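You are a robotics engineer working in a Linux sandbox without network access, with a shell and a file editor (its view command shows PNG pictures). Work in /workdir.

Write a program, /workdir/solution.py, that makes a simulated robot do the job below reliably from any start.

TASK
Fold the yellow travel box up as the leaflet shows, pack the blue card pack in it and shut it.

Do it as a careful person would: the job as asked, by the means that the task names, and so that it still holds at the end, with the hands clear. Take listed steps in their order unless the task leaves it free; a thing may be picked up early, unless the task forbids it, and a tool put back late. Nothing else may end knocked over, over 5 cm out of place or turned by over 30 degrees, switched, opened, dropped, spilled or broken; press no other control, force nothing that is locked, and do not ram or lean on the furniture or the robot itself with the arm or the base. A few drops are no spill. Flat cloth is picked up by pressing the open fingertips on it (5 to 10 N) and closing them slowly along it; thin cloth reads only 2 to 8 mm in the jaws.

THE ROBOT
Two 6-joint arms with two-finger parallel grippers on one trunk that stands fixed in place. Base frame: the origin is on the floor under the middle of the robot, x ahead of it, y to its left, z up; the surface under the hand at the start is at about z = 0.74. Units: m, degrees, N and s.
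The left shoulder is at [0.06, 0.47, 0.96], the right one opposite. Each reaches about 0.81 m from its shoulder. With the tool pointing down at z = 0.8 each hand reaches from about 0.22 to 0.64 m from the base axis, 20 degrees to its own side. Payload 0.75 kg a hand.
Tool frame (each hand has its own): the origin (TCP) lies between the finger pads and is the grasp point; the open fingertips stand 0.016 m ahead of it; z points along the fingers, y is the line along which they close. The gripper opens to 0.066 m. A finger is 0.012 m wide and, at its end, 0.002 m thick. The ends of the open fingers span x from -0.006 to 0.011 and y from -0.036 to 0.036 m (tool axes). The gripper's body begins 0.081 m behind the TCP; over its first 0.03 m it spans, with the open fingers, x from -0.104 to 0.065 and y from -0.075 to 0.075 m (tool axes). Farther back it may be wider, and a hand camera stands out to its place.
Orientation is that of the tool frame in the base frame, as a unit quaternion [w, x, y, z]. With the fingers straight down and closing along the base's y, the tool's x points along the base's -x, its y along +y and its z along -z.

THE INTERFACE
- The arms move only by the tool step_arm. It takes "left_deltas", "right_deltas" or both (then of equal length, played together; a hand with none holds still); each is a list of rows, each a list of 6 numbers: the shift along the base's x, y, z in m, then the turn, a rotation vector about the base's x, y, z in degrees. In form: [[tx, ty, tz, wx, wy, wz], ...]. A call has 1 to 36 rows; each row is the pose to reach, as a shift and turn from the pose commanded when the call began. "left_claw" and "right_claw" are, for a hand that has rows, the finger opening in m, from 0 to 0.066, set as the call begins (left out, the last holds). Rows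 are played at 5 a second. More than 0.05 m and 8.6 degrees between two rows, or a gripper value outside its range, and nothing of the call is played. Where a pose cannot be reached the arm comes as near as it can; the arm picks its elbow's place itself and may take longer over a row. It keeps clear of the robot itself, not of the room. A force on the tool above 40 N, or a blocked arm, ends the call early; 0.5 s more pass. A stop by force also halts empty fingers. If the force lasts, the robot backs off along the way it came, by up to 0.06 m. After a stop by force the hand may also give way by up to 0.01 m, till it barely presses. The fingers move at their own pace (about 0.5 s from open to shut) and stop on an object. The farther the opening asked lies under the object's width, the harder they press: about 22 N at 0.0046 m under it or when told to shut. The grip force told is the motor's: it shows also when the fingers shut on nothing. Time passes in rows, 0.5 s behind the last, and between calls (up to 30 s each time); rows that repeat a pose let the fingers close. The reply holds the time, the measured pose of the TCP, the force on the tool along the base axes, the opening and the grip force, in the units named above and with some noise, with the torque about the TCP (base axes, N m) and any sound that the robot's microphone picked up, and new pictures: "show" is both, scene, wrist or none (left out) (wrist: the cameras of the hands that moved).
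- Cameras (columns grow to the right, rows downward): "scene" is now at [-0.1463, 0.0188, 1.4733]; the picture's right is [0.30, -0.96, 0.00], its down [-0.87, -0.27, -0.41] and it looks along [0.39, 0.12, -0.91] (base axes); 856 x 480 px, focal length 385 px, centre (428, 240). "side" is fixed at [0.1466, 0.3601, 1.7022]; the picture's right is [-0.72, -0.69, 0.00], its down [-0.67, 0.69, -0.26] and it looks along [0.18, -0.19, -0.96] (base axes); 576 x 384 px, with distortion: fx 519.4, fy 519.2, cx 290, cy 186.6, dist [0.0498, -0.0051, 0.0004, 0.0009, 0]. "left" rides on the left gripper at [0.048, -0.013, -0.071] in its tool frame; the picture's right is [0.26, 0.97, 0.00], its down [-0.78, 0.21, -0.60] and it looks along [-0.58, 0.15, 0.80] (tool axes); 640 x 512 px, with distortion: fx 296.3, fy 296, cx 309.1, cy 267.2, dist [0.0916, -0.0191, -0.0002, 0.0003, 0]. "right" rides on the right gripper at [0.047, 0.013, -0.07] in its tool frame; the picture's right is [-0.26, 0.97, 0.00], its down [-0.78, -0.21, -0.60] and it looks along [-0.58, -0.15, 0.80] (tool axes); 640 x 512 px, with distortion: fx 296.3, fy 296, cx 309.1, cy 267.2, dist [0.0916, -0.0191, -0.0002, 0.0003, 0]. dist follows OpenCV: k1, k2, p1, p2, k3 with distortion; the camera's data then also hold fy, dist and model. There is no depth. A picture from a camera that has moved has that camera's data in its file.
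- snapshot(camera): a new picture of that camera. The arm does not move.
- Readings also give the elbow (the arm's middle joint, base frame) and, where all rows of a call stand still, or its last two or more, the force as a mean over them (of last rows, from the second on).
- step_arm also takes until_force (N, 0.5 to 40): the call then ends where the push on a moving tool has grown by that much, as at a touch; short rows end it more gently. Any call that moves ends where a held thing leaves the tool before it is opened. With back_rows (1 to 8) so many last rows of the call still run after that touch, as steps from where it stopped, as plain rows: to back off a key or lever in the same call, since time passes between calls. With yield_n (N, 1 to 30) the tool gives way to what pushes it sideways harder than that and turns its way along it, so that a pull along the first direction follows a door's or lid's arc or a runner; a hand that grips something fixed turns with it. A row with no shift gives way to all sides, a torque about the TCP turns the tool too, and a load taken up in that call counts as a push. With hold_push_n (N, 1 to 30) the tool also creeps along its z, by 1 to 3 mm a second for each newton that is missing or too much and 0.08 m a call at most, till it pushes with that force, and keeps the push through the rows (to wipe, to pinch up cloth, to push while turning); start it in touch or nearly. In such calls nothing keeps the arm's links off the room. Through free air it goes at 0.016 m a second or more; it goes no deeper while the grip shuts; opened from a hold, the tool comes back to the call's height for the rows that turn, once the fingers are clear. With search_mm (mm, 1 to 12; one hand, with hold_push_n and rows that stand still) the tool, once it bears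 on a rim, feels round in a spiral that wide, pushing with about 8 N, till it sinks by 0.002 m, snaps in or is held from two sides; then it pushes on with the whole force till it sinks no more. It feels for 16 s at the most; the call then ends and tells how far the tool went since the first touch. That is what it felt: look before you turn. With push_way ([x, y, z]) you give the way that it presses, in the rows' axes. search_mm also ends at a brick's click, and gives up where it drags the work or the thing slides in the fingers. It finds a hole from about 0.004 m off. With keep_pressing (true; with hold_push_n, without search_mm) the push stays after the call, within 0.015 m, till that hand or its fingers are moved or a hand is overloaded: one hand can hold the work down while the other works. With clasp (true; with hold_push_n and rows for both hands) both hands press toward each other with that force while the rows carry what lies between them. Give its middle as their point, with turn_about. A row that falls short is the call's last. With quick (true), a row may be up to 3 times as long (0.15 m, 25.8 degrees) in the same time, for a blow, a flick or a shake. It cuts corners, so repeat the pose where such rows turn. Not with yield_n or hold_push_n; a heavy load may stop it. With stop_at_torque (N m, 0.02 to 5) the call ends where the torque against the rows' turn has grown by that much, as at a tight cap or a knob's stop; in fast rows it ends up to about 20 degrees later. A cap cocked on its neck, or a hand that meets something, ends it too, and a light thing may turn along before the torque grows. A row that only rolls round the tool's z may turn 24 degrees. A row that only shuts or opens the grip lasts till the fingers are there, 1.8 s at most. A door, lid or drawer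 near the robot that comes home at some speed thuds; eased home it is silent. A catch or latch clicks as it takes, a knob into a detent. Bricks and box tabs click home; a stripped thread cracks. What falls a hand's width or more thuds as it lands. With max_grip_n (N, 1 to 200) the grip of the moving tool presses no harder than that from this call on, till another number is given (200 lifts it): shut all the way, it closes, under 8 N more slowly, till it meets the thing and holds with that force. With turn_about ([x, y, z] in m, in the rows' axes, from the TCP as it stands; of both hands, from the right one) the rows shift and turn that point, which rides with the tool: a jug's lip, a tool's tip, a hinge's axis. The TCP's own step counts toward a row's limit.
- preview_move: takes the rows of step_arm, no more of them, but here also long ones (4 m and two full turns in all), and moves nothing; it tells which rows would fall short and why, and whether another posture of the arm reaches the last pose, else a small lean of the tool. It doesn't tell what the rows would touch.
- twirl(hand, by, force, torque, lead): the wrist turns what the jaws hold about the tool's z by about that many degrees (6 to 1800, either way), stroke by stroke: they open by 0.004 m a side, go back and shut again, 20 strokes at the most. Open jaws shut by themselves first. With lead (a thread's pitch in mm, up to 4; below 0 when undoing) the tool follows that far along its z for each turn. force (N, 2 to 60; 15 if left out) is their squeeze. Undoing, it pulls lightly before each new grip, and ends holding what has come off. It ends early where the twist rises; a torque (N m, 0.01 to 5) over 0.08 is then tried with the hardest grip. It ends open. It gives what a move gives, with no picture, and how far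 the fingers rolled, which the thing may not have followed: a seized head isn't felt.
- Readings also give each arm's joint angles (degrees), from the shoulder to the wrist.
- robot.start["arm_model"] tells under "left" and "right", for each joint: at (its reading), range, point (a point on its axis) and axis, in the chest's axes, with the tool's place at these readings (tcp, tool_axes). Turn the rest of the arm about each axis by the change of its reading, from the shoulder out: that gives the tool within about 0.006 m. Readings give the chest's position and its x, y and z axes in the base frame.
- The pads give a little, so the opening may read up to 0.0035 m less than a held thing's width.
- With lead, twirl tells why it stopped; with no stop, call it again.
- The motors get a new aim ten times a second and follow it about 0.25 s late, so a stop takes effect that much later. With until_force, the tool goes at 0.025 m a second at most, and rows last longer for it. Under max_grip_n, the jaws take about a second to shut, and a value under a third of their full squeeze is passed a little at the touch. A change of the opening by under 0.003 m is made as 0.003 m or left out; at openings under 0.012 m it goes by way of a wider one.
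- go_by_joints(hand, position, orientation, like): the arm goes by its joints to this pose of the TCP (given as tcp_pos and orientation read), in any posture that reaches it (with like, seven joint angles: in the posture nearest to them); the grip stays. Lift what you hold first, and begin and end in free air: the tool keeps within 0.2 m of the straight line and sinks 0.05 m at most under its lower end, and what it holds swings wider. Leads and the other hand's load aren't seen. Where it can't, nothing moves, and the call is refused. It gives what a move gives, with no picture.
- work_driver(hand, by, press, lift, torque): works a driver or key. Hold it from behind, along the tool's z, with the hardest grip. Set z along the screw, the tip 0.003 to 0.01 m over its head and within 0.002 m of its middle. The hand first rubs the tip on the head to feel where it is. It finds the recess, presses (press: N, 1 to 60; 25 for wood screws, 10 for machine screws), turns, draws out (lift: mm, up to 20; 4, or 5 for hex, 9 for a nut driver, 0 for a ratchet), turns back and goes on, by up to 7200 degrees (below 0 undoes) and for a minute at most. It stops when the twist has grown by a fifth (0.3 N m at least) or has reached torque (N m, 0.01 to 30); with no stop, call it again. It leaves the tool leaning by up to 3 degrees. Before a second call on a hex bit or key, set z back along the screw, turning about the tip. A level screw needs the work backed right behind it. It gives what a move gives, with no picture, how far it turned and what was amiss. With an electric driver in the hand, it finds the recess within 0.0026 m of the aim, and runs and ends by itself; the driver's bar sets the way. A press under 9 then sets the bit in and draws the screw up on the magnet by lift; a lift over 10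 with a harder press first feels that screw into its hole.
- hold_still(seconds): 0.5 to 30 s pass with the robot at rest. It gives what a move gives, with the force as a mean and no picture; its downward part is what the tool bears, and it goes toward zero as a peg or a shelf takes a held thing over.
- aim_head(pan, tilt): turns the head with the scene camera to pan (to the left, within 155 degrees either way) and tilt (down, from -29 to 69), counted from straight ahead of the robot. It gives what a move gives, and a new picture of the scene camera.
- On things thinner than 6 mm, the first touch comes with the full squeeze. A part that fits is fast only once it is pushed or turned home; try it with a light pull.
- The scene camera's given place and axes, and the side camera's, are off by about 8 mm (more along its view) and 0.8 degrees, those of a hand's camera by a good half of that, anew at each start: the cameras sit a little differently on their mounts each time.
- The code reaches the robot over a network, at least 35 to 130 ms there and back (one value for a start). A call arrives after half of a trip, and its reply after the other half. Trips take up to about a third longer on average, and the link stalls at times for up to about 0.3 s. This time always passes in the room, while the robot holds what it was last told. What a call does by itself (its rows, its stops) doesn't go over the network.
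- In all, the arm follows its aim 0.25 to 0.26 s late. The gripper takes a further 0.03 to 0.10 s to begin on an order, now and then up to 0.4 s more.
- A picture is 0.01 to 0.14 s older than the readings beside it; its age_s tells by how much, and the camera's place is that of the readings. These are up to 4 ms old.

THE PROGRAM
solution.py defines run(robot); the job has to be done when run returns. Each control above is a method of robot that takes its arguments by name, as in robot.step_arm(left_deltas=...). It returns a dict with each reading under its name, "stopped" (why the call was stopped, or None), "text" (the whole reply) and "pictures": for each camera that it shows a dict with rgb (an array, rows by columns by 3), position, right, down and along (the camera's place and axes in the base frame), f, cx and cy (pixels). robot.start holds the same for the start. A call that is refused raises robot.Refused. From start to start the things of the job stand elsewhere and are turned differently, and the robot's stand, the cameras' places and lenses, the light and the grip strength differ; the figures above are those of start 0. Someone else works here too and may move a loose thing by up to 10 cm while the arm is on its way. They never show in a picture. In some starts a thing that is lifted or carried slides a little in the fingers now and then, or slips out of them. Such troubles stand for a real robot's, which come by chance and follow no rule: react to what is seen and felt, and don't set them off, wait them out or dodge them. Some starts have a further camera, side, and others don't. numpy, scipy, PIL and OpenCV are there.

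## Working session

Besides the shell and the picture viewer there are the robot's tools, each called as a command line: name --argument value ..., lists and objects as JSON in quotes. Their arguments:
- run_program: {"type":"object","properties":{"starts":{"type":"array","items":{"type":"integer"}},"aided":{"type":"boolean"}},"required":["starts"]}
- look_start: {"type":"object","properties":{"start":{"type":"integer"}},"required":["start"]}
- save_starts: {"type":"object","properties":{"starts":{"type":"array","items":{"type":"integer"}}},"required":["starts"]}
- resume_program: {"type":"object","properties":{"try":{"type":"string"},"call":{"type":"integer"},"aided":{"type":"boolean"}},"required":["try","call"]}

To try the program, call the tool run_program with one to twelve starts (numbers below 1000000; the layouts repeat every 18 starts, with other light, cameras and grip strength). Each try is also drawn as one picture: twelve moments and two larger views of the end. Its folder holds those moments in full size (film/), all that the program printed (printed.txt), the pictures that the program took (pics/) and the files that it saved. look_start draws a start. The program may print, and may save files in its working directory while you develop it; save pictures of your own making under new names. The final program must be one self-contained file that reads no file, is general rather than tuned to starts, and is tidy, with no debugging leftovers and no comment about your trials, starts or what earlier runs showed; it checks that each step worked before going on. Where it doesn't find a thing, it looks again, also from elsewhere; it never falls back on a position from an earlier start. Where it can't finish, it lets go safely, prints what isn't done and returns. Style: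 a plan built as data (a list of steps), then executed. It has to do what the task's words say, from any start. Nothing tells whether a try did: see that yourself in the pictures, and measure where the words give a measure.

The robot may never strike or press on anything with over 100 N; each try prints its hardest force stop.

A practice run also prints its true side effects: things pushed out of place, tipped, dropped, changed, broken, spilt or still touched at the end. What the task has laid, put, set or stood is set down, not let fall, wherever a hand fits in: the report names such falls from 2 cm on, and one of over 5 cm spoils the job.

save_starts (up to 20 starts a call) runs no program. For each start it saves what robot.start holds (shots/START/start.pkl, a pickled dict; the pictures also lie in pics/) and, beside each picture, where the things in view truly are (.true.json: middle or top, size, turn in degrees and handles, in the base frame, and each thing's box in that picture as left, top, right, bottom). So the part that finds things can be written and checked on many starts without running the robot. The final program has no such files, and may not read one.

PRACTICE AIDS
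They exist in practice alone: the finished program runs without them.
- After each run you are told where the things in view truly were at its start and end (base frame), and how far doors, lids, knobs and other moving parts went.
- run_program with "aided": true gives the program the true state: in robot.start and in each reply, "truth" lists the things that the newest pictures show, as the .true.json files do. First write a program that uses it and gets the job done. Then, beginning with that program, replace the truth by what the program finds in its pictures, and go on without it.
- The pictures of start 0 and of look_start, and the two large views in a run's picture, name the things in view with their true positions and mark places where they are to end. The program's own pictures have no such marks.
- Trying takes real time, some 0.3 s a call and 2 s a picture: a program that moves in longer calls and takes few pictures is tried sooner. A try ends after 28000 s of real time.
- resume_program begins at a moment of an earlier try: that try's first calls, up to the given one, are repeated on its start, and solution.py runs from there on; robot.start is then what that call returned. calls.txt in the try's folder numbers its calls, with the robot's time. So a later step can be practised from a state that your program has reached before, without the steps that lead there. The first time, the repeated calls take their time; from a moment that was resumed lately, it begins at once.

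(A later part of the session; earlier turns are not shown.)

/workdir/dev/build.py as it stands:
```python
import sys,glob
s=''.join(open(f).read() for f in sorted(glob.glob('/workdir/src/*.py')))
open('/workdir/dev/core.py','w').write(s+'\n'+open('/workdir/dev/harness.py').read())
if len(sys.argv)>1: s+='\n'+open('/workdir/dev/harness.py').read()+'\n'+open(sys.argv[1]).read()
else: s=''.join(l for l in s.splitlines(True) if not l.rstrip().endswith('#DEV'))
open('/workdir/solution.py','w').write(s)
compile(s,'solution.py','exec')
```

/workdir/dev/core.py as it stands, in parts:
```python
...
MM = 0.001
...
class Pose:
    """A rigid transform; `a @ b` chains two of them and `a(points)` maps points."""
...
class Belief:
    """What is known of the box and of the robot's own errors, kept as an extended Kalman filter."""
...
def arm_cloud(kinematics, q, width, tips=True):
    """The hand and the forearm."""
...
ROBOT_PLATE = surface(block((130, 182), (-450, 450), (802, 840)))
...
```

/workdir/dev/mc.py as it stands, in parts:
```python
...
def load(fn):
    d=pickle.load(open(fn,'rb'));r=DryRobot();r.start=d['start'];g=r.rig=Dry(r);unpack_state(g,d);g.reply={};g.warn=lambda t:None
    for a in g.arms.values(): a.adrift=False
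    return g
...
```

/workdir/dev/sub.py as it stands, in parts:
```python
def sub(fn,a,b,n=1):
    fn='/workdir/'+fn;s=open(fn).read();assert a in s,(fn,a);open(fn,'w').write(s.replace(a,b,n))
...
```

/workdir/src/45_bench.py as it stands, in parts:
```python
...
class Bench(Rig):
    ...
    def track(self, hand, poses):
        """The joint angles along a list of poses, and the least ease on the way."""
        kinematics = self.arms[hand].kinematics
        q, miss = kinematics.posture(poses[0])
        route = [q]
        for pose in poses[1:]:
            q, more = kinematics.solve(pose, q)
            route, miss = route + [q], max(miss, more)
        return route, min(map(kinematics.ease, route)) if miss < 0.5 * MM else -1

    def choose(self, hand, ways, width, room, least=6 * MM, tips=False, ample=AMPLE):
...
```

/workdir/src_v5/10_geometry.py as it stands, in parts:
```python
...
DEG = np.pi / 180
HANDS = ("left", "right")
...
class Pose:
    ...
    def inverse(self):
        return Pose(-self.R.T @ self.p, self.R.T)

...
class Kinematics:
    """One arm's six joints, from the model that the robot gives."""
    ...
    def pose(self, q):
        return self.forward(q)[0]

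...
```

```bash
cd /workdir; cat runs/097_start52/log.txt | cut -c1-200; sed -n 50,85p runs/096_start52/calls.txt | tr '\n' ';'; echo; sed -n 50,66p runs/097_start52/calls.txt | tr '\n' ';'; cat /tmp/mc/?.txt; grep -n "class Kinematics" -A75 src/10_geometry.py
```

```text
   c3 pack scene False [ 414. -176.] [0.399, -0.17, 0.752]
#0 c0 find the blank, the pack x1: box 331 125 5
   c16 pack right False [ 430. -288.] [0.426, -0.285, 0.752]
#1 c9 slide the pack out of th x1: box 331 125 5
   c19 fit left 44 0.54 
#2 c16 square the blank up x1: box 332 64 0
#3 c26 match the hands to their x1: box 332 64 0
   c46 fit left 52 0.55 
   c51 left wing: exp 23 got 19 true 27 (calls 0 left lead 33) WRONG
#4 c34 tip a wing up as a handl x1: box 333 67 1 lw=27(19!)
   c64 back: exp 59 got 53 true 52 (calls 0 left lead 211)
#5 c51 raise the back wall x1: box 332 64 0 back=52 lw=27
END box [0.332, 0.064, 0.741] 0 t0 back=52 lw=27 lid=1
50 110.1 s step_arm;51 111.0 s step_arm;52 114.5 s step_arm;53 119.7 s step_arm;54 121.4 s step_arm;55 122.6 s step_arm;56 124.8 s step_arm;57 126.0 s step_arm;58 126.7 s step_arm;59 128.5 s step_arm;60 131.0 s step_arm;61 131.8 s go_by_joints;62 132.9 s step_arm;63 136.8 s step_arm;64 137.7 s go_by_joints;65 138.8 s step_arm;66 138.9 s snapshot;67 139.1 s snapshot;68 139.7 s snapshot;69 141.8 s step_arm;70 145.6 s step_arm;71 147.2 s step_arm;72 148.6 s step_arm;73 151.3 s step_arm;74 152.8 s step_arm;75 155.2 s step_arm;76 158.3 s step_arm;77 163.3 s step_arm;78 164.4 s step_arm;79 185.0 s hold_still;80 188.0 s step_arm;81 189.3 s step_arm;82 192.4 s step_arm;83 196.3 s step_arm;84 199.2 s step_arm;85 203.8 s step_arm;
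50 110.5 s step_arm;51 111.6 s step_arm;52 115.5 s step_arm;53 118.0 s step_arm;54 119.8 s step_arm;55 121.1 s step_arm;56 122.4 s step_arm;57 123.8 s step_arm;58 126.2 s step_arm;59 129.2 s step_arm;60 134.2 s step_arm;61 135.3 s step_arm;62 155.9 s hold_still;63 158.9 s step_arm;64 160.2 s step_arm;65 160.9 s snapshot;1 slide the pack out of the way {0: 30} 5s
   17 23 090_start48/ck_17.pkl 1x the right hand has no clear way ['hold', 'park']
17 raise the right outer wall {0: 29, 1: 1} 110s
84:class Kinematics:
85-    """One arm's six joints, from the model that the robot gives."""
86-    JOINTS = [0, 1, 3, 4, 5, 6]
87-
88-    def __init__(self, start, hand):
89-        model = start["arm_model"][hand]
90-        chest = Pose(start["chest position"], np.array(start["chest axes"]).T)
91-        self.zero = np.array(model["at"])[self.JOINTS] * DEG
92-        self.range = np.array(model["range"])[self.JOINTS] * DEG
93-        self.points = chest(np.array(model["point"])[self.JOINTS])
94-        self.axes = unit(np.array(model["axis"])[self.JOINTS] @ chest.R.T)
95-        self.tool = chest @ Pose(model["tcp"], turn(rotvec(np.array(model["tool_axes"]).T)))
96-
97-    def forward(self, q):
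98-        """The tool's pose, and each joint's axis and a point on it."""
99-        link, axes, points = Pose(), [], []
100-        for axis, point, angle in zip(self.axes, self.points, q - self.zero):
101-            axes.append(link.R @ axis)
102-            points.append(link(point))
103-            link = link @ about(point, axis * angle)
104-        return link @ self.tool, np.array(axes), np.array(points)
105-
106-    def pose(self, q):
107-        return self.forward(q)[0]
108-
109-    def solve(self, goal, q):
110-        """The joint angles nearest to q that give the pose, and how far they miss it."""
111-        q = np.array(q, float)
112-        for _ in range(40):
113-            pose, axes, points = self.forward(q)
114-            miss = np.r_[goal.p - pose.p, 0.2 * rotvec(goal.R @ pose.R.T)]
115-            if np.abs(miss).max() < 1e-5:
116-                break
117-            J = np.vstack([np.cross(axes, pose.p - points).T, 0.2 * axes.T])
118-            step = np.linalg.solve(J.T @ J + 1e-5 * np.eye(6), J.T @ miss)
119-            q = np.clip(q + step * min(1, 0.3 / np.abs(step).max()), *self.range.T)
120-        return q, np.linalg.norm(miss)
121-
122-    def posture(self, goal):
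123-        """The joint angles for a pose with the elbow up and the wrist bent down, and how far they miss it."""
124-        q = np.array([0, 20, 80, 0, 80, 0]) * DEG
125-        ahead, wanted = (point - self.points[0] for point in (self.pose(q).p, goal(-WRIST * Z)))
126-        q[0] = np.arctan2(np.cross(ahead, wanted) @ self.axes[0], ahead[:2] @ wanted[:2])
127-        tool, axes, _ = self.forward(q)
128-        upright = Pose(goal(-WRIST * Z) + WRIST * tool.R[:, 2], tool.R)
129-        q = self.solve(upright, q)[0]
130-        tool, axes, _ = self.forward(q)
131-        forearm, along = axes[3] * np.sign(axes[3] @ wanted), goal.R[:, 2]
132-        pitch_axis = np.cross(forearm, along) * np.sign(np.cross(forearm, tool.R[:, 2]) @ axes[4])
133-        q[3] += np.arctan2(np.cross(axes[4], pitch_axis) @ axes[3], axes[4] @ pitch_axis)
134-        q[4] = np.arccos(np.clip(forearm @ along, -1, 1))
135-        tool, axes, _ = self.forward(q)
136-        q[5] += np.arctan2(np.cross(tool.R[:, 0], goal.R[:, 0]) @ axes[5], tool.R[:, 0] @ goal.R[:, 0])
137-        return self.solve(goal, q)
138-
139-    def ease(self, q):
140-        """How far the joints are from their limits, from a straight wrist and from a stretched elbow."""
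141-        return min((self.range[:, 1] - q).min(), (q - self.range[:, 0]).min(), q[4] - 10 * DEG, q[2] - 20 * DEG)
142-
143-    def gravity(self, q):
144-        """Roughly the torque of the arm's weight on each joint (N m)."""
145-        pose, axes, points = self.forward(q)
146-        masses = [(1, 0.8, (points[1] + points[2]) / 2), (2, 0.35, 0.7 * points[2] + 0.3 * points[4]),
147-                  (3, 0.4, 0.25 * points[2] + 0.75 * points[4]), (4, 0.1, points[4]),
148-                  (5, 0.65, pose([-0.015, 0, -0.1]))]
149-        torque = np.zeros(6)
150-        for link, mass, place in masses:
151-            arms = np.cross(place - points[:link + 1], -9.81 * mass * Z)
152-            torque[:link + 1] += (axes[:link + 1] * arms).sum(1)
153-        return torque
154-
155-
156-# The gripper, in its tool frame.
157-TIP_Z = 16 * MM
158-TIP_X = 3.7 * MM
159-WRIST = 206 * MM
```

```bash
cd /workdir; cat > solution.py <<'EOF'
def run(robot):
    print(robot.start['text'][:1500])
EOF
ls runs/096_start52/pics | sed -n 20,40p | tr '\n' ' '
```

```text
012_right.png 019_right.json 019_right.png 023_left.json 023_left.png 026_right.json 026_right.png 032_left.json 032_left.png 032_right.json 032_right.png 035_left.json 035_left.png 036_left.json 036_left.png 038_left.json 038_left.png 041_right.json 041_right.png 042_right.json 042_right.png 
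```

resume_program --try "096_start52" --call 58

```text
start 52: the program ran to its end; ended at 127 s after 0 calls; force stops 0; side effects: travel box is still touched; picture: runs/098_start52/film.png
truly, at the start (base frame, m): yellow travel box middle [0.331, 0.125, 0.741], turned -85.0 degrees; blue card pack middle [0.399, -0.17, 0.752], turned -113.0 degrees; yellow travel box inside top [0.335, 0.125, 0.742], turned -85.0 degrees; yellow travel box right inner wall middle [0.345, -0.04, 0.741], turned to 0.0 degrees (shut 90.0, open 0.0); yellow travel box right wall top middle [0.343, -0.015, 0.741], turned to 0.0 degrees (shut 90.0, open 0.0); yellow travel box right outer wall middle [0.341, 0.011, 0.741], turned to 0.0 degrees (shut 90.0, open 0.0); yellow travel box right back ear middle [0.418, 0.02, 0.741], turned to 0.0 degrees (shut 90.0, open 0.0); yellow travel box left back ear middle [0.398, 0.244, 0.741], turned to 0.0 degrees (shut 90.0, open 0.0); yellow travel box left lid wing middle [0.482, 0.238, 0.741], turned to 0.0 degrees (shut 90.0, open 0.0); yellow travel box right front ear middle [0.263, 0.006, 0.741], turned to -0.0 degrees (shut 90.0, open 0.0); yellow travel box left inner wall middle [0.316, 0.29, 0.741], turned to 0.0 degrees (shut 90.0, open 0.0); yellow travel box left wall top middle [0.318, 0.265, 0.741], turned to 0.0 degrees (shut 90.0, open 0.0); yellow travel box left outer wall middle [0.321, 0.239, 0.741], turned to -0.0 degrees (shut 90.0, open 0.0); yellow travel box right lid wing middle [0.499, 0.04, 0.741], turned to 0.0 degrees (shut 90.0, open 0.0); yellow travel box lid middle [0.488, 0.139, 0.741], turned to -0.0 degrees (shut 90.0, open 0.0); yellow travel box back wall middle [0.41,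 0.132, 0.741], turned to -0.0 degrees (shut 90.0, open 0.0)
truly, at the end (base frame, m): yellow travel box middle [0.335, 0.065, 0.741], turned -89.0 degrees; blue card pack middle [0.425, -0.285, 0.752], turned -114.0 degrees; yellow travel box inside top [0.339, 0.065, 0.742], turned -89.0 degrees; yellow travel box front wall middle [0.256, 0.063, 0.741], turned to 0.2 degrees (shut 90.0, open 0.0); yellow travel box left lid wing middle [0.494, 0.165, 0.749], turned to 26.8 degrees (shut 90.0, open 0.0); yellow travel box back wall middle [0.415, 0.066, 0.741], turned to 0.1 degrees (shut 90.0, open 0.0); yellow travel box left back ear middle [0.411, 0.178, 0.741], turned to 0.2 degrees (shut 90.0, open 0.0); yellow travel box right outer wall middle [0.337, -0.05, 0.741], turned to 0.2 degrees (shut 90.0, open 0.0); yellow travel box left outer wall middle [0.333, 0.179, 0.741], turned to 0.2 degrees (shut 90.0, open 0.0); yellow travel box right front ear middle [0.259, -0.049, 0.741], turned to 0.2 degrees (shut 90.0, open 0.0); yellow travel box left front ear middle [0.255, 0.176, 0.741], turned to 0.2 degrees (shut 90.0, open 0.0); yellow travel box right wall top middle [0.337, -0.076, 0.741], turned to -0.1 degrees (shut 90.0, open 0.0); yellow travel box lid middle [0.493, 0.067, 0.741], turned to -0.1 degrees (shut 90.0, open 0.0); yellow travel box left wall top middle [0.333, 0.205, 0.741], turned to -0.3 degrees (shut 90.0, open 0.0); yellow travel box right back ear middle [0.415, -0.047, 0.741], turned to 0.2 degrees (shut 90.0, open 0.0); yellow travel box tuck flap middle [0.568, 0.068, 0.741], turned to 0.2 degrees (shut 90.0, open 0.0)
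truly, parts that move: yellow travel box right inner wall turns from 90 (shut) to 0 (open) degrees: 0 at the start, 0 to 0.3 on the way, 0.1 at the end; yellow travel box right wall top turns from 90 (shut) to 0 (open) degrees: 0 at the start, -0.2 to 0 on the way, -0.1 at the end; yellow travel box right outer wall turns from 90 (shut) to 0 (open) degrees: 0 at the start, 0 to 0.2 on the way, 0.2 at the end; yellow travel box right back ear turns from 90 (shut) to 0 (open) degrees: 0 at the start, 0 to 0.2 on the way, 0.2 at the end; yellow travel box left back ear turns from 90 (shut) to 0 (open) degrees: 0 at the start, 0 to 0.2 on the way, 0.2 at the end; yellow travel box left lid wing turns from 90 (shut) to 0 (open) degrees: 0 at the start, 0 to 54.4 on the way, 26.8 at the end; yellow travel box right front ear turns from 90 (shut) to 0 (open) degrees: -0 at the start, -0 to 0.2 on the way, 0.2 at the end; yellow travel box left inner wall turns from 90 (shut) to 0 (open) degrees: 0 at the start, 0 to 0.7 on the way, 0.7 at the end
t: 126.7
left_tcp_pos: [0.506, 0.197, 0.8216]
left_orientation: [-0.002, -0.043, 0.94, -0.338]
left_contact_force: [1.8, -0.3, -1.4]
left_moment: [-0.01, -0.01, 0.02]
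left_grip_width: 0.066
left_gripper_force: 0.1
left_joint angles: [18.3, 37.4, 0.0, 91.0, 52.1, 49.2, -11.1]
left_elbow: [0.278, 0.3979, 1.162]
right_tcp_pos: [0.3087, 0.0697, 0.7604]
right_orientation: [0.362, 0.008, 0.918, 0.163]
right_contact_force: [1.3, 3.9, 5.7]
right_moment: [-0.07, -0.08, 0.0]
right_grip_width: 0.0135
right_gripper_force: 0.1
right_joint angles: [76.5, 51.8, 0.0, 80.3, -69.8, 38.2, 131.8]
right_elbow: [0.124, -0.2049, 1.099]
right hand out of reach, approached as far as the arm can: row 1 (row 1: the arm would meet the robot's body; short by 0.006 m and 0.0 degrees)
right joints allow a turn about the tool's z of: [40.0, -100.0]
chest position: [-0.0002, 0.0, 0.9601]
chest axes: [[1.0, 0.0, 0.0001], [0.0, 1.0, 0.0], [-0.0001, 0.0, 1.0]]
head pan, tilt: [5.0, 54.9]
```

```bash
cd /workdir; python3 dev/build.py; cat > /tmp/d.py <<'EOF'
import sys;sys.path.insert(0,'/workdir/dev')
from mc import *
g=load('/workdir/runs/097_start52/ck_05.pkl')
def near(kin,q,w):
    c=arm_cloud(kin,q,w);d=cKDTree(ROBOT_PLATE).query(c)[0];i=d.argmin();T=kin.pose(q)
    return round(d[i]*1e3),(T.inverse()(c[i])*1e3).round(),(c[i]*1e3).round()
kin=g.arms['right'].kinematics;q=np.array([76.5,51.8,80.3,-69.8,38.2,131.8])*DEG
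print(near(kin,q,.013))
out=[]
for fn in glob.glob('/workdir/runs/0[89]*/views/*.pkl'):
    d=pickle.load(open(fn,'rb'))['state']
    for h in HANDS:
        q=d['arms'][h]['joints'];k=Kinematics(d['start'],h)
        if k.pose(q)(-.2*Z)[0]<.27: out.append((*near(k,q,0),h,fn[14:]))
out.sort(key=lambda t:t[0])
for o in out[:25]: print(*o)
EOF
python3 /tmp/d.py; sed -n 155,182p src/10_geometry.py; cat /tmp/mc/?.txt
```

```text
(3, array([  35.,  -23., -150.]), array([185.,   9., 833.]))
2 [ 66.   0. -77.] [ 184. -192.  833.] right 080_start5/views/177_right.pkl
4 [-104.   24. -124.] [186. 123. 835.] right 090_start44/views/052_left.pkl
5 [ -28.  -75. -100.] [187.  81. 831.] left 087_start40/views/080_right.pkl
5 [ -28.  -75. -100.] [185.  60. 836.] left 090_start46/views/072_right.pkl
5 [-104.   24. -124.] [186. 122. 836.] right 090_start44/views/060_left.pkl
6 [-104.   24. -124.] [187. 132. 831.] right 087_start40/views/052_left.pkl
6 [-104.   24. -107.] [185. 123. 837.] right 090_start44/views/049_right.pkl
7 [-104.   24.  -99.] [189. 124. 835.] right 087_start38/views/049_right.pkl
7 [ -99.   24. -132.] [185. 125. 839.] right 087_start40/views/060_left.pkl
7 [-104.   24. -107.] [188. 133. 834.] right 087_start40/views/049_right.pkl
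7 [-28.  75. -77.] [188.  73. 830.] right 087_start43/views/074_left.pkl
7 [  9.  75. -76.] [188.  35. 835.] right 087_start43/views/063_right.pkl
7 [ -7.  75. -88.] [189.  52. 835.] right 087_start43/views/066_left.pkl
7 [-104.   24.  -99.] [189. 124. 835.] right 089_start38/views/050_right.pkl
7 [-104.   24.  -99.] [188. 124. 834.] right 088_start38/views/050_right.pkl
7 [ 66.  26. -74.] [ 188. -191.  834.] right 087_start36/views/154_right.pkl
7 [-17. -75. -94.] [188.  76. 824.] left 080_start9/views/077_right.pkl
8 [ 66. -26. -77.] [189. 260. 837.] left 080_start5/views/154_left.pkl
8 [ 66. -26. -77.] [189. 260. 837.] left 080_start5/views/155_scene.pkl
8 [  35.  -38. -140.] [190.  -3. 834.] right 087_start39/views/063_right.pkl
8 [-104.   24. -124.] [187. 118. 839.] right 087_start38/views/060_left.pkl
8 [-104.   24. -124.] [187. 118. 839.] right 087_start38/views/087_left.pkl
8 [-104.   24. -124.] [187. 118. 839.] right 087_start38/views/070_left.pkl
8 [-104.   24. -124.] [187. 118. 839.] right 087_start38/views/079_left.pkl
8 [-104.   24. -124.] [187. 118. 839.] right 087_start38/views/078_left.pkl

# The gripper, in its tool frame.
TIP_Z = 16 * MM
TIP_X = 3.7 * MM
WRIST = 206 * MM
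WIDE_OPEN = 0.066


def finger_corner(back, side, face, sign, width):
    """A corner of a finger's section `back` from its tip: side -1/+1 along x, face 0 inner, 1 outer."""
    x = -1.5 * MM - 0.34 * back if side < 0 else 8.9 * MM + 0.19 * back
    return np.array([x, sign * (width / 2 + (0.46 if face else 0.09) * back), TIP_Z - back])


def block(xs, ys, zs):
    return np.array([[x, y, z] for x in xs for y in ys for z in zs]) * MM


def gripper_parts(width):
    """Corners of the convex parts of a hand."""
    parts = []
    for sign in (1, -1):
        inner = sign * (width / 2 / MM + np.array([5, 26]))
        parts.append(np.array([finger_corner(back, side, face, sign, width)
                               for back in (0, 48 * MM) for side in (-1, 1) for face in (0, 1)]))
        parts.append(np.vstack([parts[-1][4:], block((-22, 33), inner, (-42, -52)), block((-20, 20), inner, (-70,))]))
    return parts + [block((-28, 25), (-75, 75), (-100, -70)), block((-35, 35), (-38, 38), (-200, -100)),
                    block((-104, -28), (-24, 24), (-132, -86)), block((25, 66), (-26, 26), (-90, -64))]
1 slide the pack out of the way {0: 30} 5s
   17 23 090_start48/ck_17.pkl 1x the right hand has no clear way ['hold', 'park']
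17 raise the right outer wall {0: 29, 1: 1} 110s
```

```bash
cd /workdir; cat > /tmp/d.py <<'EOF'
import sys;sys.path.insert(0,'/workdir/dev')
from mc import *
g=load('/workdir/runs/097_start52/ck_05.pkl')
tree=cKDTree(ROBOT_PLATE)
def near(T):
    zs=np.arange(100,210,10);d=tree.query(T(-np.outer(zs,Z)*MM))[0];return round(d.min()*1e3),zs[d.argmin()]
kin=g.arms['right'].kinematics;q=np.array([76.5,51.8,80.3,-69.8,38.2,131.8])*DEG
print(near(kin.pose(q)))
out=[]
for fn in glob.glob('/workdir/runs/0[789]*/views/*.pkl'):
    d=pickle.load(open(fn,'rb'))['state']
    for h in HANDS:
        c=d['arms'][h]['command'];T=Pose(c[1],c[2]);k=Kinematics(d['start'],h);q=d['arms'][h]['aim']+d['x'][Belief.OFFSETS[h]] if len(d['x'])==len(g.belief.x) else d['arms'][h]['aim']
        if T(-.2*Z)[0]<.27: out.append((*near(T),near(k.pose(q))[0],h,fn[14:]))
out.sort(key=lambda t:t[0]);seen=set()
for o in out:
    key=(o[0],o[3],o[4][:11])
    if key not in seen: seen.add(key);print(*o)
    if len(seen)>14: break
EOF
python3 /tmp/d.py; ps aux | grep mc.py | head -3; cat /tmp/mc/?.txt
```

```text
(41, np.int64(150))
36 160 53 right 087_start39/views/074_left.pkl
37 160 52 right 090_start51/views/060_left.pkl
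49 130 51 right 087_start39/views/063_right.pkl
52 130 53 right 090_start51/views/049_right.pkl
54 200 58 right 076_start13/views/417_right.pkl
60 100 69 right 080_start5/views/051_left.pkl
60 100 69 right 082_start5/views/052_left.pkl
60 100 69 right 081_start5/views/062_left.pkl
62 100 70 right 080_start5/views/070_left.pkl
62 150 82 right 087_start40/views/060_left.pkl
66 150 89 right 090_start44/views/060_left.pkl
69 100 70 right 080_start5/views/177_right.pkl
71 150 85 right 090_start48/views/066_left.pkl
72 150 94 right 089_start38/views/057_left.pkl
73 150 94 right 088_start38/views/057_left.pkl
agent    13704  0.0  0.0   4320  2648 ?        S    23:47   0:00 grep mc.py
1 slide the pack out of the way {0: 30} 5s
2 square the blank up {0: 30} 273s
   17 23 090_start48/ck_17.pkl 1x the right hand has no clear way ['hold', 'park']
17 raise the right outer wall {0: 29, 1: 1} 110s
```

```bash
cd /workdir; pkill -f mc.py; cat > /tmp/e.py <<'EOF'
import sys
sys.path.insert(0,'/workdir/dev')
from sub import *
fn='src/45_bench.py'
sub(fn,"""        return route, min(map(kinematics.ease, route)) if miss < 0.5 * MM else -1
""","""        cramped = cdist([pose(-0.155 * Z) for pose in poses], ROBOT_PLATE).min() < 0.06
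        return route, -1 if cramped or miss > 0.5 * MM else min(map(kinematics.ease, route))
""")
sub(fn,'"""The joint angles along a list of poses, and the least ease on the way."""','"""The joint angles along a list of poses, and the least ease on the way: none with the wrist close to the robot\'s plate."""')
EOF
python3 /tmp/e.py; head -22 src/10_geometry.py
```

```text
"""Folds the yellow travel box as the leaflet shows, packs the blue card pack and shuts the lid."""
import re
from contextlib import suppress
from dataclasses import dataclass, field, replace
from functools import lru_cache
from itertools import product

import cv2
import numpy as np
from scipy.ndimage import map_coordinates
from scipy.optimize import minimize
from scipy.spatial import ConvexHull, cKDTree
from scipy.spatial.transform import Rotation

MM = 0.001
DEG = np.pi / 180
HANDS = ("left", "right")
SIDE = {"left": 1, "right": -1}
TABLE_Z = 0.74
X, Y, Z = np.eye(3)
```

```bash
cd /workdir; sed -i 's/^from scipy.spatial.transform import Rotation/from scipy.spatial.distance import cdist\nfrom scipy.spatial.transform import Rotation/' src/10_geometry.py; python3 dev/build.py; (nohup nice python3 dev/mc.py 4,5,7,9,10,11,12,13,14,15,16,3,6,8,17,18,20,21,22,23,25,30,31,32,33,26 24 > /tmp/mc/a.txt 2>&1 &); sleep 8; dev/go.sh - None
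```

```text
(no output)
```

run_program --starts '[56,58,60,61,66,68]' --aided true

```text
start 56: the program ran to its end; ended at 1217 s after 392 calls; force stops 0; side effects: none; picture: runs/099_start56/film.png
truly, at the start (base frame, m): yellow travel box middle [0.379, 0.239, 0.741], turned -58.0 degrees; blue card pack middle [0.422, -0.052, 0.752], turned -74.0 degrees; yellow travel box inside top [0.382, 0.241, 0.742], turned -58.0 degrees; yellow travel box left back ear middle [0.385, 0.376, 0.741], turned to 0.0 degrees (shut 90.0, open 0.0); yellow travel box left lid wing middle [0.462, 0.409, 0.741], turned to 0.0 degrees (shut 90.0, open 0.0); yellow travel box left outer wall middle [0.318, 0.336, 0.741], turned to -0.0 degrees (shut 90.0, open 0.0); yellow travel box left wall top middle [0.304, 0.358, 0.741], turned to 0.0 degrees (shut 90.0, open 0.0); yellow travel box back wall middle [0.446, 0.281, 0.741], turned to -0.0 degrees (shut 90.0, open 0.0); yellow travel box left inner wall middle [0.291, 0.38, 0.741], turned to 0.0 degrees (shut 90.0, open 0.0); yellow travel box lid middle [0.513, 0.323, 0.741], turned to -0.0 degrees (shut 90.0, open 0.0); yellow travel box left front ear middle [0.253, 0.293, 0.741], turned to -0.0 degrees (shut 90.0, open 0.0); yellow travel box tuck flap middle [0.577, 0.362, 0.741], turned to -0.0 degrees (shut 90.0, open 0.0); yellow travel box front wall middle [0.312, 0.197, 0.741], turned to 0.0 degrees (shut 90.0, open 0.0); yellow travel box right front ear middle [0.372, 0.102, 0.741], turned to -0.0 degrees (shut 90.0, open 0.0); yellow travel box right back ear middle [0.504, 0.185, 0.741], turned to 0.0 degrees (shut 90.0, open 0.0); yellow travel box right lid wing middle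 [0.568, 0.24, 0.741], turned to 0.0 degrees (shut 90.0, open 0.0)
truly, at the end (base frame, m): yellow travel box middle [0.359, 0.029, 0.741], turned -86.0 degrees; blue card pack middle [0.355, 0.028, 0.754], turned -85.0 degrees; yellow travel box inside top [0.363, 0.029, 0.742], turned -86.0 degrees; yellow travel box left wall top middle [0.353, 0.117, 0.788], turned to 87.7 degrees (shut 90.0, open 0.0); yellow travel box left outer wall middle [0.353, 0.119, 0.765], turned to 89.4 degrees (shut 90.0, open 0.0); yellow travel box left front ear middle [0.321, 0.115, 0.763], turned to 89.5 degrees (shut 90.0, open 0.0); yellow travel box left inner wall middle [0.353, 0.114, 0.765], turned to 91.4 degrees (shut 90.0, open 0.0); yellow travel box left lid wing middle [0.352, 0.111, 0.769], turned to 88.7 degrees (shut 90.0, open 0.0); yellow travel box left back ear middle [0.384, 0.119, 0.762], turned to 89.5 degrees (shut 90.0, open 0.0); yellow travel box right wall top middle [0.364, -0.06, 0.788], turned to 89.0 degrees (shut 90.0, open 0.0); yellow travel box right front ear middle [0.332, -0.062, 0.763], turned to 89.5 degrees (shut 90.0, open 0.0); yellow travel box right outer wall middle [0.365, -0.062, 0.765], turned to 89.4 degrees (shut 90.0, open 0.0); yellow travel box right inner wall middle [0.364, -0.057, 0.765], turned to 90.1 degrees (shut 90.0, open 0.0); yellow travel box right lid wing middle [0.362, -0.054, 0.769], turned to 88.7 degrees (shut 90.0, open 0.0); yellow travel box right back ear middle [0.396, -0.058, 0.762], turned to 89.5 degrees (shut 90.0, open 0.0); yellow travel box lid middle [0.359, 0.029, 0.786], turned to 90.8 degrees (shut 90.0, open 0.0)
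truly, parts that move: yellow travel box left back ear turns from 90 (shut) to 0 (open) degrees: 0 at the start, -25.3 to 152.4 on the way, 89.5 at the end; yellow travel box left lid wing turns from 90 (shut) to 0 (open) degrees: 0 at the start, 0 to 150.6 on the way, 88.7 at the end; yellow travel box left outer wall turns from 90 (shut) to 0 (open) degrees: -0 at the start, -0.1 to 90.6 on the way, 89.4 at the end; yellow travel box left wall top turns from 90 (shut) to 0 (open) degrees: 0 at the start, -0.5 to 101 on the way, 87.7 at the end; yellow travel box back wall turns from 90 (shut) to 0 (open) degrees: -0 at the start, -0.1 to 96.6 on the way, 91.3 at the end; yellow travel box left inner wall turns from 90 (shut) to 0 (open) degrees: 0 at the start, 0 to 106 on the way, 91.4 at the end; yellow travel box lid turns from 90 (shut) to 0 (open) degrees: -0 at the start, -43.4 to 90.8 on the way, 90.8 at the end; yellow travel box left front ear turns from 90 (shut) to 0 (open) degrees: -0 at the start, -23.1 to 156.7 on the way, 89.5 at the end

start 58: the program ran to its end; ended at 1224 s after 403 calls; force stops 0; side effects: none; picture: runs/099_start58/film.png
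truly, at the start (base frame, m): yellow travel box middle [0.338, 0.138, 0.741], turned -115.0 degrees; blue card pack middle [0.384, -0.179, 0.752], turned -95.0 degrees; yellow travel box inside top [0.342, 0.137, 0.742], turned -115.0 degrees; yellow travel box left inner wall middle [0.409, 0.288, 0.741], turned to 0.0 degrees (shut 90.0, open 0.0); yellow travel box left wall top middle [0.398, 0.265, 0.741], turned to 0.0 degrees (shut 90.0, open 0.0); yellow travel box left outer wall middle [0.387, 0.242, 0.741], turned to -0.0 degrees (shut 90.0, open 0.0); yellow travel box left back ear middle [0.457, 0.207, 0.741], turned to 0.0 degrees (shut 90.0, open 0.0); yellow travel box left front ear middle [0.316, 0.274, 0.741], turned to -0.0 degrees (shut 90.0, open 0.0); yellow travel box right inner wall middle [0.267, -0.011, 0.741], turned to 0.0 degrees (shut 90.0, open 0.0); yellow travel box right wall top middle [0.278, 0.012, 0.741], turned to 0.0 degrees (shut 90.0, open 0.0); yellow travel box right outer wall middle [0.289, 0.035, 0.741], turned to 0.0 degrees (shut 90.0, open 0.0); yellow travel box right back ear middle [0.36, 0.003, 0.741], turned to 0.0 degrees (shut 90.0, open 0.0); yellow travel box left lid wing middle [0.526, 0.16, 0.741], turned to 0.0 degrees (shut 90.0, open 0.0); yellow travel box right front ear middle [0.219, 0.07, 0.741], turned to -0.0 degrees (shut 90.0, open 0.0); yellow travel box right lid wing middle [0.44, -0.021, 0.741], turned to 0.0 degrees (shut 90.0, open 0.0); yellow travel box back wall middle [0.41, 0.104, 0.741], turned to -0.0 degrees (shut 90.0, open 0.0)
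truly, at the end (base frame, m): yellow travel box middle [0.356, 0.026, 0.741], turned -87.0 degrees; blue card pack middle [0.351, 0.023, 0.754], turned -88.0 degrees; yellow travel box inside top [0.36, 0.026, 0.742], turned -87.0 degrees; yellow travel box left wall top middle [0.352, 0.114, 0.788], turned to 87.7 degrees (shut 90.0, open 0.0); yellow travel box left outer wall middle [0.352, 0.117, 0.765], turned to 89.4 degrees (shut 90.0, open 0.0); yellow travel box left front ear middle [0.32, 0.113, 0.763], turned to 89.5 degrees (shut 90.0, open 0.0); yellow travel box left inner wall middle [0.352, 0.112, 0.765], turned to 91.4 degrees (shut 90.0, open 0.0); yellow travel box left lid wing middle [0.35, 0.108, 0.769], turned to 90.1 degrees (shut 90.0, open 0.0); yellow travel box left back ear middle [0.383, 0.116, 0.762], turned to 89.5 degrees (shut 90.0, open 0.0); yellow travel box right wall top middle [0.36, -0.063, 0.788], turned to 88.2 degrees (shut 90.0, open 0.0); yellow travel box right front ear middle [0.328, -0.064, 0.763], turned to 89.5 degrees (shut 90.0, open 0.0); yellow travel box right outer wall middle [0.36, -0.065, 0.765], turned to 89.4 degrees (shut 90.0, open 0.0); yellow travel box right inner wall middle [0.36, -0.06, 0.765], turned to 90.9 degrees (shut 90.0, open 0.0); yellow travel box right lid wing middle [0.358, -0.057, 0.769], turned to 89.9 degrees (shut 90.0, open 0.0); yellow travel box right back ear middle [0.391, -0.061, 0.762], turned to 89.5 degrees (shut 90.0, open 0.0); yellow travel box lid middle [0.356, 0.026, 0.786], turned to 90.9 degrees (shut 90.0, open 0.0)
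truly, parts that move: yellow travel box left inner wall turns from 90 (shut) to 0 (open) degrees: 0 at the start, 0 to 106.2 on the way, 91.4 at the end; yellow travel box left wall top turns from 90 (shut) to 0 (open) degrees: 0 at the start, -0.4 to 101 on the way, 87.7 at the end; yellow travel box left outer wall turns from 90 (shut) to 0 (open) degrees: -0 at the start, -0.1 to 90.5 on the way, 89.4 at the end; yellow travel box left back ear turns from 90 (shut) to 0 (open) degrees: 0 at the start, -22.6 to 151 on the way, 89.5 at the end; yellow travel box left front ear turns from 90 (shut) to 0 (open) degrees: -0 at the start, -23.4 to 154.2 on the way, 89.5 at the end; yellow travel box right inner wall turns from 90 (shut) to 0 (open) degrees: 0 at the start, 0 to 105.8 on the way, 90.9 at the end; yellow travel box right wall top turns from 90 (shut) to 0 (open) degrees: 0 at the start, -0.2 to 101.7 on the way, 88.2 at the end; yellow travel box right outer wall turns from 90 (shut) to 0 (open) degrees: 0 at the start, -0.2 to 90.5 on the way, 89.4 at the end

start 60: the program ran to its end; ended at 1221 s after 394 calls; force stops 0; side effects: none; picture: runs/099_start60/film.png
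truly, at the start (base frame, m): yellow travel box middle [0.353, 0.141, 0.741], turned -51.0 degrees; blue card pack middle [0.401, -0.103, 0.752], turned -70.0 degrees; yellow travel box inside top [0.356, 0.143, 0.742], turned -51.0 degrees; yellow travel box left back ear middle [0.342, 0.277, 0.741], turned to 0.0 degrees (shut 90.0, open 0.0); yellow travel box left outer wall middle [0.281, 0.229, 0.741], turned to -0.0 degrees (shut 90.0, open 0.0); yellow travel box back wall middle [0.415, 0.191, 0.741], turned to -0.0 degrees (shut 90.0, open 0.0); yellow travel box left wall top middle [0.264, 0.249, 0.741], turned to 0.0 degrees (shut 90.0, open 0.0); yellow travel box left inner wall middle [0.248, 0.269, 0.741], turned to 0.0 degrees (shut 90.0, open 0.0); yellow travel box left lid wing middle [0.414, 0.32, 0.741], turned to 0.0 degrees (shut 90.0, open 0.0); yellow travel box lid middle [0.475, 0.241, 0.741], turned to -0.0 degrees (shut 90.0, open 0.0); yellow travel box left front ear middle [0.222, 0.178, 0.741], turned to -0.0 degrees (shut 90.0, open 0.0); yellow travel box front wall middle [0.292, 0.091, 0.741], turned to 0.0 degrees (shut 90.0, open 0.0); yellow travel box right back ear middle [0.485, 0.103, 0.741], turned to 0.0 degrees (shut 90.0, open 0.0); yellow travel box right outer wall middle [0.426, 0.052, 0.741], turned to 0.0 degrees (shut 90.0, open 0.0); yellow travel box tuck flap middle [0.534, 0.289, 0.741], turned to -0.0 degrees (shut 90.0, open 0.0); yellow travel box right front ear middle [0.365, 0.004, 0.741], turned to -0.0 degrees (shut 90.0, open 0.0)
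truly, at the end (base frame, m): yellow travel box middle [0.355, 0.014, 0.741], turned -90.0 degrees; blue card pack middle [0.352, 0.015, 0.754], turned -91.0 degrees; yellow travel box inside top [0.359, 0.014, 0.742], turned -90.0 degrees; yellow travel box left wall top middle [0.356, 0.102, 0.788], turned to 87.7 degrees (shut 90.0, open 0.0); yellow travel box left front ear middle [0.324, 0.102, 0.763], turned to 89.5 degrees (shut 90.0, open 0.0); yellow travel box left outer wall middle [0.356, 0.105, 0.765], turned to 89.4 degrees (shut 90.0, open 0.0); yellow travel box left inner wall middle [0.356, 0.1, 0.765], turned to 91.4 degrees (shut 90.0, open 0.0); yellow travel box left lid wing middle [0.354, 0.096, 0.769], turned to 89.7 degrees (shut 90.0, open 0.0); yellow travel box left back ear middle [0.387, 0.102, 0.762], turned to 89.5 degrees (shut 90.0, open 0.0); yellow travel box right wall top middle [0.355, -0.075, 0.788], turned to 87.9 degrees (shut 90.0, open 0.0); yellow travel box right outer wall middle [0.355, -0.077, 0.765], turned to 89.4 degrees (shut 90.0, open 0.0); yellow travel box right inner wall middle [0.355, -0.072, 0.765], turned to 91.2 degrees (shut 90.0, open 0.0); yellow travel box right lid wing middle [0.354, -0.069, 0.769], turned to 89.7 degrees (shut 90.0, open 0.0); yellow travel box right back ear middle [0.387, -0.075, 0.762], turned to 89.5 degrees (shut 90.0, open 0.0); yellow travel box lid middle [0.356, 0.014, 0.786], turned to 91.0 degrees (shut 90.0, open 0.0); yellow travel box front wall middle [0.299, 0.014, 0.764], turned to 89.4 degrees (shut 90.0, open 0.0)
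truly, parts that move: yellow travel box left back ear turns from 90 (shut) to 0 (open) degrees: 0 at the start, -23.1 to 150.5 on the way, 89.5 at the end; yellow travel box left outer wall turns from 90 (shut) to 0 (open) degrees: -0 at the start, -0.1 to 90.5 on the way, 89.4 at the end; yellow travel box back wall turns from 90 (shut) to 0 (open) degrees: -0 at the start, -0.1 to 97 on the way, 91.1 at the end; yellow travel box left wall top turns from 90 (shut) to 0 (open) degrees: 0 at the start, -0.5 to 101.1 on the way, 87.7 at the end; yellow travel box left inner wall turns from 90 (shut) to 0 (open) degrees: 0 at the start, 0 to 106 on the way, 91.4 at the end; yellow travel box left lid wing turns from 90 (shut) to 0 (open) degrees: 0 at the start, 0 to 150.3 on the way, 89.7 at the end; yellow travel box lid turns from 90 (shut) to 0 (open) degrees: -0 at the start, -43.9 to 91 on the way, 91 at the end; yellow travel box left front ear turns from 90 (shut) to 0 (open) degrees: -0 at the start, -27.7 to 155.4 on the way, 89.5 at the end

start 61: the program ran to its end; ended at 1453 s after 460 calls; force stops 0; side effects: none; picture: runs/099_start61/film.png
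truly, at the start (base frame, m): yellow travel box middle [0.233, 0.184, 0.741], turned -96.0 degrees; blue card pack middle [0.325, -0.046, 0.752], turned -80.0 degrees; yellow travel box inside top [0.237, 0.183, 0.742], turned -96.0 degrees; yellow travel box right back ear middle [0.298, 0.063, 0.741], turned to 0.0 degrees (shut 90.0, open 0.0); yellow travel box right wall top middle [0.217, 0.044, 0.741], turned to 0.0 degrees (shut 90.0, open 0.0); yellow travel box right inner wall middle [0.215, 0.019, 0.741], turned to 0.0 degrees (shut 90.0, open 0.0); yellow travel box right outer wall middle [0.22, 0.07, 0.741], turned to 0.0 degrees (shut 90.0, open 0.0); yellow travel box right lid wing middle [0.381, 0.067, 0.741], turned to 0.0 degrees (shut 90.0, open 0.0); yellow travel box back wall middle [0.312, 0.175, 0.741], turned to -0.0 degrees (shut 90.0, open 0.0); yellow travel box lid middle [0.39, 0.167, 0.741], turned to -0.0 degrees (shut 90.0, open 0.0); yellow travel box left lid wing middle [0.403, 0.265, 0.741], turned to 0.0 degrees (shut 90.0, open 0.0); yellow travel box left back ear middle [0.322, 0.287, 0.741], turned to 0.0 degrees (shut 90.0, open 0.0); yellow travel box front wall middle [0.154, 0.193, 0.741], turned to 0.0 degrees (shut 90.0, open 0.0); yellow travel box tuck flap middle [0.464, 0.158, 0.741], turned to -0.0 degrees (shut 90.0, open 0.0); yellow travel box left inner wall middle [0.251, 0.349, 0.741], turned to 0.0 degrees (shut 90.0, open 0.0); yellow travel box left wall top middle [0.248, 0.323, 0.741], turned to 0.0 degrees (shut 90.0, open 0.0)
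truly, at the end (base frame, m): yellow travel box middle [0.358, 0.017, 0.741], turned -86.0 degrees; blue card pack middle [0.359, 0.018, 0.754], turned -85.0 degrees; yellow travel box inside top [0.362, 0.017, 0.742], turned -86.0 degrees; yellow travel box left wall top middle [0.351, 0.105, 0.788], turned to 87.8 degrees (shut 90.0, open 0.0); yellow travel box left outer wall middle [0.351, 0.108, 0.765], turned to 89.4 degrees (shut 90.0, open 0.0); yellow travel box left front ear middle [0.319, 0.103, 0.763], turned to 89.5 degrees (shut 90.0, open 0.0); yellow travel box left inner wall middle [0.351, 0.103, 0.765], turned to 91.3 degrees (shut 90.0, open 0.0); yellow travel box left lid wing middle [0.35, 0.099, 0.769], turned to 88.7 degrees (shut 90.0, open 0.0); yellow travel box left back ear middle [0.383, 0.108, 0.762], turned to 89.5 degrees (shut 90.0, open 0.0); yellow travel box right wall top middle [0.365, -0.072, 0.788], turned to 87.6 degrees (shut 90.0, open 0.0); yellow travel box right outer wall middle [0.365, -0.074, 0.765], turned to 89.4 degrees (shut 90.0, open 0.0); yellow travel box right inner wall middle [0.364, -0.069, 0.765], turned to 91.5 degrees (shut 90.0, open 0.0); yellow travel box right lid wing middle [0.362, -0.065, 0.769], turned to 89.9 degrees (shut 90.0, open 0.0); yellow travel box right back ear middle [0.396, -0.069, 0.762], turned to 89.5 degrees (shut 90.0, open 0.0); yellow travel box lid middle [0.358, 0.017, 0.786], turned to 91.0 degrees (shut 90.0, open 0.0); yellow travel box front wall middle [0.302, 0.013, 0.764], turned to 89.4 degrees (shut 90.0, open 0.0)
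truly, parts that move: yellow travel box right back ear turns from 90 (shut) to 0 (open) degrees: 0 at the start, -23.3 to 150 on the way, 89.5 at the end; yellow travel box right wall top turns from 90 (shut) to 0 (open) degrees: 0 at the start, -0.4 to 103.5 on the way, 87.6 at the end; yellow travel box right inner wall turns from 90 (shut) to 0 (open) degrees: 0 at the start, 0 to 105.6 on the way, 91.5 at the end; yellow travel box right outer wall turns from 90 (shut) to 0 (open) degrees: 0 at the start, -0.2 to 90.5 on the way, 89.4 at the end; yellow travel box right lid wing turns from 90 (shut) to 0 (open) degrees: 0 at the start, -0.1 to 150.7 on the way, 89.9 at the end; yellow travel box back wall turns from 90 (shut) to 0 (open) degrees: -0 at the start, -0 to 119.8 on the way, 91.1 at the end; yellow travel box lid turns from 90 (shut) to 0 (open) degrees: -0 at the start, -44 to 91.1 on the way, 91 at the end; yellow travel box left lid wing turns from 90 (shut) to 0 (open) degrees: 0 at the start, 0 to 151.7 on the way, 88.7 at the end

start 66: the program ran to its end; ended at 1293 s after 439 calls; force stops 0; side effects: none; picture: runs/099_start66/film.png
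truly, at the start (base frame, m): yellow travel box middle [0.367, 0.253, 0.741], turned -84.0 degrees; blue card pack middle [0.419, -0.059, 0.752], turned -88.0 degrees; yellow travel box inside top [0.371, 0.254, 0.742], turned -84.0 degrees; yellow travel box right front ear middle [0.3, 0.134, 0.741], turned to -0.0 degrees (shut 90.0, open 0.0); yellow travel box right inner wall middle [0.383, 0.088, 0.741], turned to 0.0 degrees (shut 90.0, open 0.0); yellow travel box right wall top middle [0.381, 0.114, 0.741], turned to 0.0 degrees (shut 90.0, open 0.0); yellow travel box right outer wall middle [0.378, 0.139, 0.741], turned to 0.0 degrees (shut 90.0, open 0.0); yellow travel box front wall middle [0.288, 0.246, 0.741], turned to 0.0 degrees (shut 90.0, open 0.0); yellow travel box left outer wall middle [0.356, 0.367, 0.741], turned to -0.0 degrees (shut 90.0, open 0.0); yellow travel box left front ear middle [0.279, 0.358, 0.741], turned to -0.0 degrees (shut 90.0, open 0.0); yellow travel box left wall top middle [0.354, 0.393, 0.741], turned to 0.0 degrees (shut 90.0, open 0.0); yellow travel box left inner wall middle [0.351, 0.418, 0.741], turned to 0.0 degrees (shut 90.0, open 0.0); yellow travel box back wall middle [0.446, 0.261, 0.741], turned to -0.0 degrees (shut 90.0, open 0.0); yellow travel box left back ear middle [0.434, 0.373, 0.741], turned to 0.0 degrees (shut 90.0, open 0.0); yellow travel box right back ear middle [0.456, 0.149, 0.741], turned to 0.0 degrees (shut 90.0, open 0.0); yellow travel box lid middle [0.524, 0.268, 0.741], turned to -0.0 degrees (shut 90.0, open 0.0)
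truly, at the end (base frame, m): yellow travel box middle [0.358, 0.019, 0.741], turned -86.0 degrees; blue card pack middle [0.352, 0.021, 0.754], turned -85.0 degrees; yellow travel box inside top [0.361, 0.02, 0.742], turned -86.0 degrees; yellow travel box lid middle [0.358, 0.019, 0.786], turned to 91.5 degrees (shut 90.0, open 0.0); yellow travel box back wall middle [0.413, 0.023, 0.765], turned to 90.7 degrees (shut 90.0, open 0.0); yellow travel box front wall middle [0.301, 0.016, 0.764], turned to 89.4 degrees (shut 90.0, open 0.0); yellow travel box tuck flap middle [0.304, 0.016, 0.763], turned to 87.9 degrees (shut 90.0, open 0.0); yellow travel box right wall top middle [0.363, -0.069, 0.788], turned to 89.8 degrees (shut 90.0, open 0.0); yellow travel box right lid wing middle [0.361, -0.063, 0.769], turned to 90.2 degrees (shut 90.0, open 0.0); yellow travel box left wall top middle [0.352, 0.108, 0.788], turned to 87.5 degrees (shut 90.0, open 0.0); yellow travel box left back ear middle [0.383, 0.11, 0.763], turned to 89.5 degrees (shut 90.0, open 0.0); yellow travel box right inner wall middle [0.363, -0.066, 0.765], turned to 89.3 degrees (shut 90.0, open 0.0); yellow travel box left lid wing middle [0.351, 0.102, 0.769], turned to 88.7 degrees (shut 90.0, open 0.0); yellow travel box right outer wall middle [0.363, -0.071, 0.765], turned to 89.4 degrees (shut 90.0, open 0.0); yellow travel box left front ear middle [0.32, 0.106, 0.763], turned to 89.5 degrees (shut 90.0, open 0.0); yellow travel box left inner wall middle [0.352, 0.105, 0.765], turned to 91.6 degrees (shut 90.0, open 0.0)
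truly, parts that move: yellow travel box right front ear turns from 90 (shut) to 0 (open) degrees: -0 at the start, -27.7 to 154.5 on the way, 89.5 at the end; yellow travel box right inner wall turns from 90 (shut) to 0 (open) degrees: 0 at the start, 0 to 105.4 on the way, 89.3 at the end; yellow travel box right wall top turns from 90 (shut) to 0 (open) degrees: 0 at the start, -0.3 to 102.3 on the way, 89.8 at the end; yellow travel box right outer wall turns from 90 (shut) to 0 (open) degrees: 0 at the start, -0.1 to 90.6 on the way, 89.4 at the end; yellow travel box front wall turns from 90 (shut) to 0 (open) degrees: 0 at the start, 0 to 148.6 on the way, 89.4 at the end; yellow travel box left outer wall turns from 90 (shut) to 0 (open) degrees: -0 at the start, -0.2 to 90.6 on the way, 89.4 at the end; yellow travel box left front ear turns from 90 (shut) to 0 (open) degrees: -0 at the start, -27.7 to 153.1 on the way, 89.5 at the end; yellow travel box left wall top turns from 90 (shut) to 0 (open) degrees: 0 at the start, -0.6 to 101.1 on the way, 87.5 at the end
GAVE UP the robot could not press the lid home

start 68: the program ran to its end; ended at 1258 s after 417 calls; force stops 0; side effects: none; picture: runs/099_start68/film.png
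truly, at the start (base frame, m): yellow travel box middle [0.298, 0.186, 0.741], turned -51.0 degrees; blue card pack middle [0.374, -0.108, 0.752], turned -60.0 degrees; yellow travel box inside top [0.301, 0.189, 0.742], turned -51.0 degrees; yellow travel box right front ear middle [0.308, 0.05, 0.741], turned to -0.0 degrees (shut 90.0, open 0.0); yellow travel box right outer wall middle [0.37, 0.097, 0.741], turned to 0.0 degrees (shut 90.0, open 0.0); yellow travel box right wall top middle [0.386, 0.077, 0.741], turned to 0.0 degrees (shut 90.0, open 0.0); yellow travel box right inner wall middle [0.402, 0.057, 0.741], turned to 0.0 degrees (shut 90.0, open 0.0); yellow travel box front wall middle [0.236, 0.137, 0.741], turned to 0.0 degrees (shut 90.0, open 0.0); yellow travel box left lid wing middle [0.361, 0.365, 0.741], turned to 0.0 degrees (shut 90.0, open 0.0); yellow travel box tuck flap middle [0.48, 0.332, 0.741], turned to -0.0 degrees (shut 90.0, open 0.0); yellow travel box lid middle [0.421, 0.285, 0.741], turned to -0.0 degrees (shut 90.0, open 0.0); yellow travel box right back ear middle [0.429, 0.147, 0.741], turned to 0.0 degrees (shut 90.0, open 0.0); yellow travel box left back ear middle [0.288, 0.323, 0.741], turned to 0.0 degrees (shut 90.0, open 0.0); yellow travel box back wall middle [0.36, 0.236, 0.741], turned to -0.0 degrees (shut 90.0, open 0.0); yellow travel box left front ear middle [0.167, 0.225, 0.741], turned to -0.0 degrees (shut 90.0, open 0.0); yellow travel box left outer wall middle [0.226, 0.276, 0.741], turned to -0.0 degrees (shut 90.0, open 0.0)
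truly, at the end (base frame, m): yellow travel box middle [0.356, 0.001, 0.741], turned -88.0 degrees; blue card pack middle [0.351, 0.007, 0.754], turned -85.0 degrees; yellow travel box inside top [0.36, 0.002, 0.742], turned -88.0 degrees; yellow travel box left wall top middle [0.353, 0.09, 0.788], turned to 87.6 degrees (shut 90.0, open 0.0); yellow travel box left outer wall middle [0.353, 0.092, 0.765], turned to 89.4 degrees (shut 90.0, open 0.0); yellow travel box left front ear middle [0.321, 0.089, 0.763], turned to 89.5 degrees (shut 90.0, open 0.0); yellow travel box left inner wall middle [0.353, 0.087, 0.765], turned to 91.5 degrees (shut 90.0, open 0.0); yellow travel box right wall top middle [0.36, -0.087, 0.788], turned to 87.4 degrees (shut 90.0, open 0.0); yellow travel box left lid wing middle [0.351, 0.084, 0.769], turned to 88.7 degrees (shut 90.0, open 0.0); yellow travel box left back ear middle [0.384, 0.091, 0.763], turned to 89.5 degrees (shut 90.0, open 0.0); yellow travel box right outer wall middle [0.36, -0.09, 0.765], turned to 89.4 degrees (shut 90.0, open 0.0); yellow travel box right inner wall middle [0.36, -0.084, 0.765], turned to 91.7 degrees (shut 90.0, open 0.0); yellow travel box right lid wing middle [0.358, -0.081, 0.769], turned to 91.2 degrees (shut 90.0, open 0.0); yellow travel box right back ear middle [0.391, -0.086, 0.763], turned to 89.5 degrees (shut 90.0, open 0.0); yellow travel box lid middle [0.357, 0.001, 0.786], turned to 91.2 degrees (shut 90.0, open 0.0); yellow travel box front wall middle [0.3, -0.001, 0.764], turned to 89.4 degrees (shut 90.0, open 0.0)
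truly, parts that move: yellow travel box right front ear turns from 90 (shut) to 0 (open) degrees: -0 at the start, -25.7 to 154.3 on the way, 89.5 at the end; yellow travel box right outer wall turns from 90 (shut) to 0 (open) degrees: 0 at the start, -0.1 to 90.6 on the way, 89.4 at the end; yellow travel box right wall top turns from 90 (shut) to 0 (open) degrees: 0 at the start, -0.2 to 101.1 on the way, 87.4 at the end; yellow travel box right inner wall turns from 90 (shut) to 0 (open) degrees: 0 at the start, 0 to 108 on the way, 91.7 at the end; yellow travel box front wall turns from 90 (shut) to 0 (open) degrees: 0 at the start, 0 to 147.9 on the way, 89.4 at the end; yellow travel box left lid wing turns from 90 (shut) to 0 (open) degrees: 0 at the start, 0 to 152.2 on the way, 88.7 at the end; yellow travel box tuck flap turns from 90 (shut) to 0 (open) degrees: -0 at the start, -0.3 to 111.5 on the way, 88.3 at the end; yellow travel box lid turns from 90 (shut) to 0 (open) degrees: -0 at the start, -43.7 to 91.2 on the way, 91.2 at the end
```

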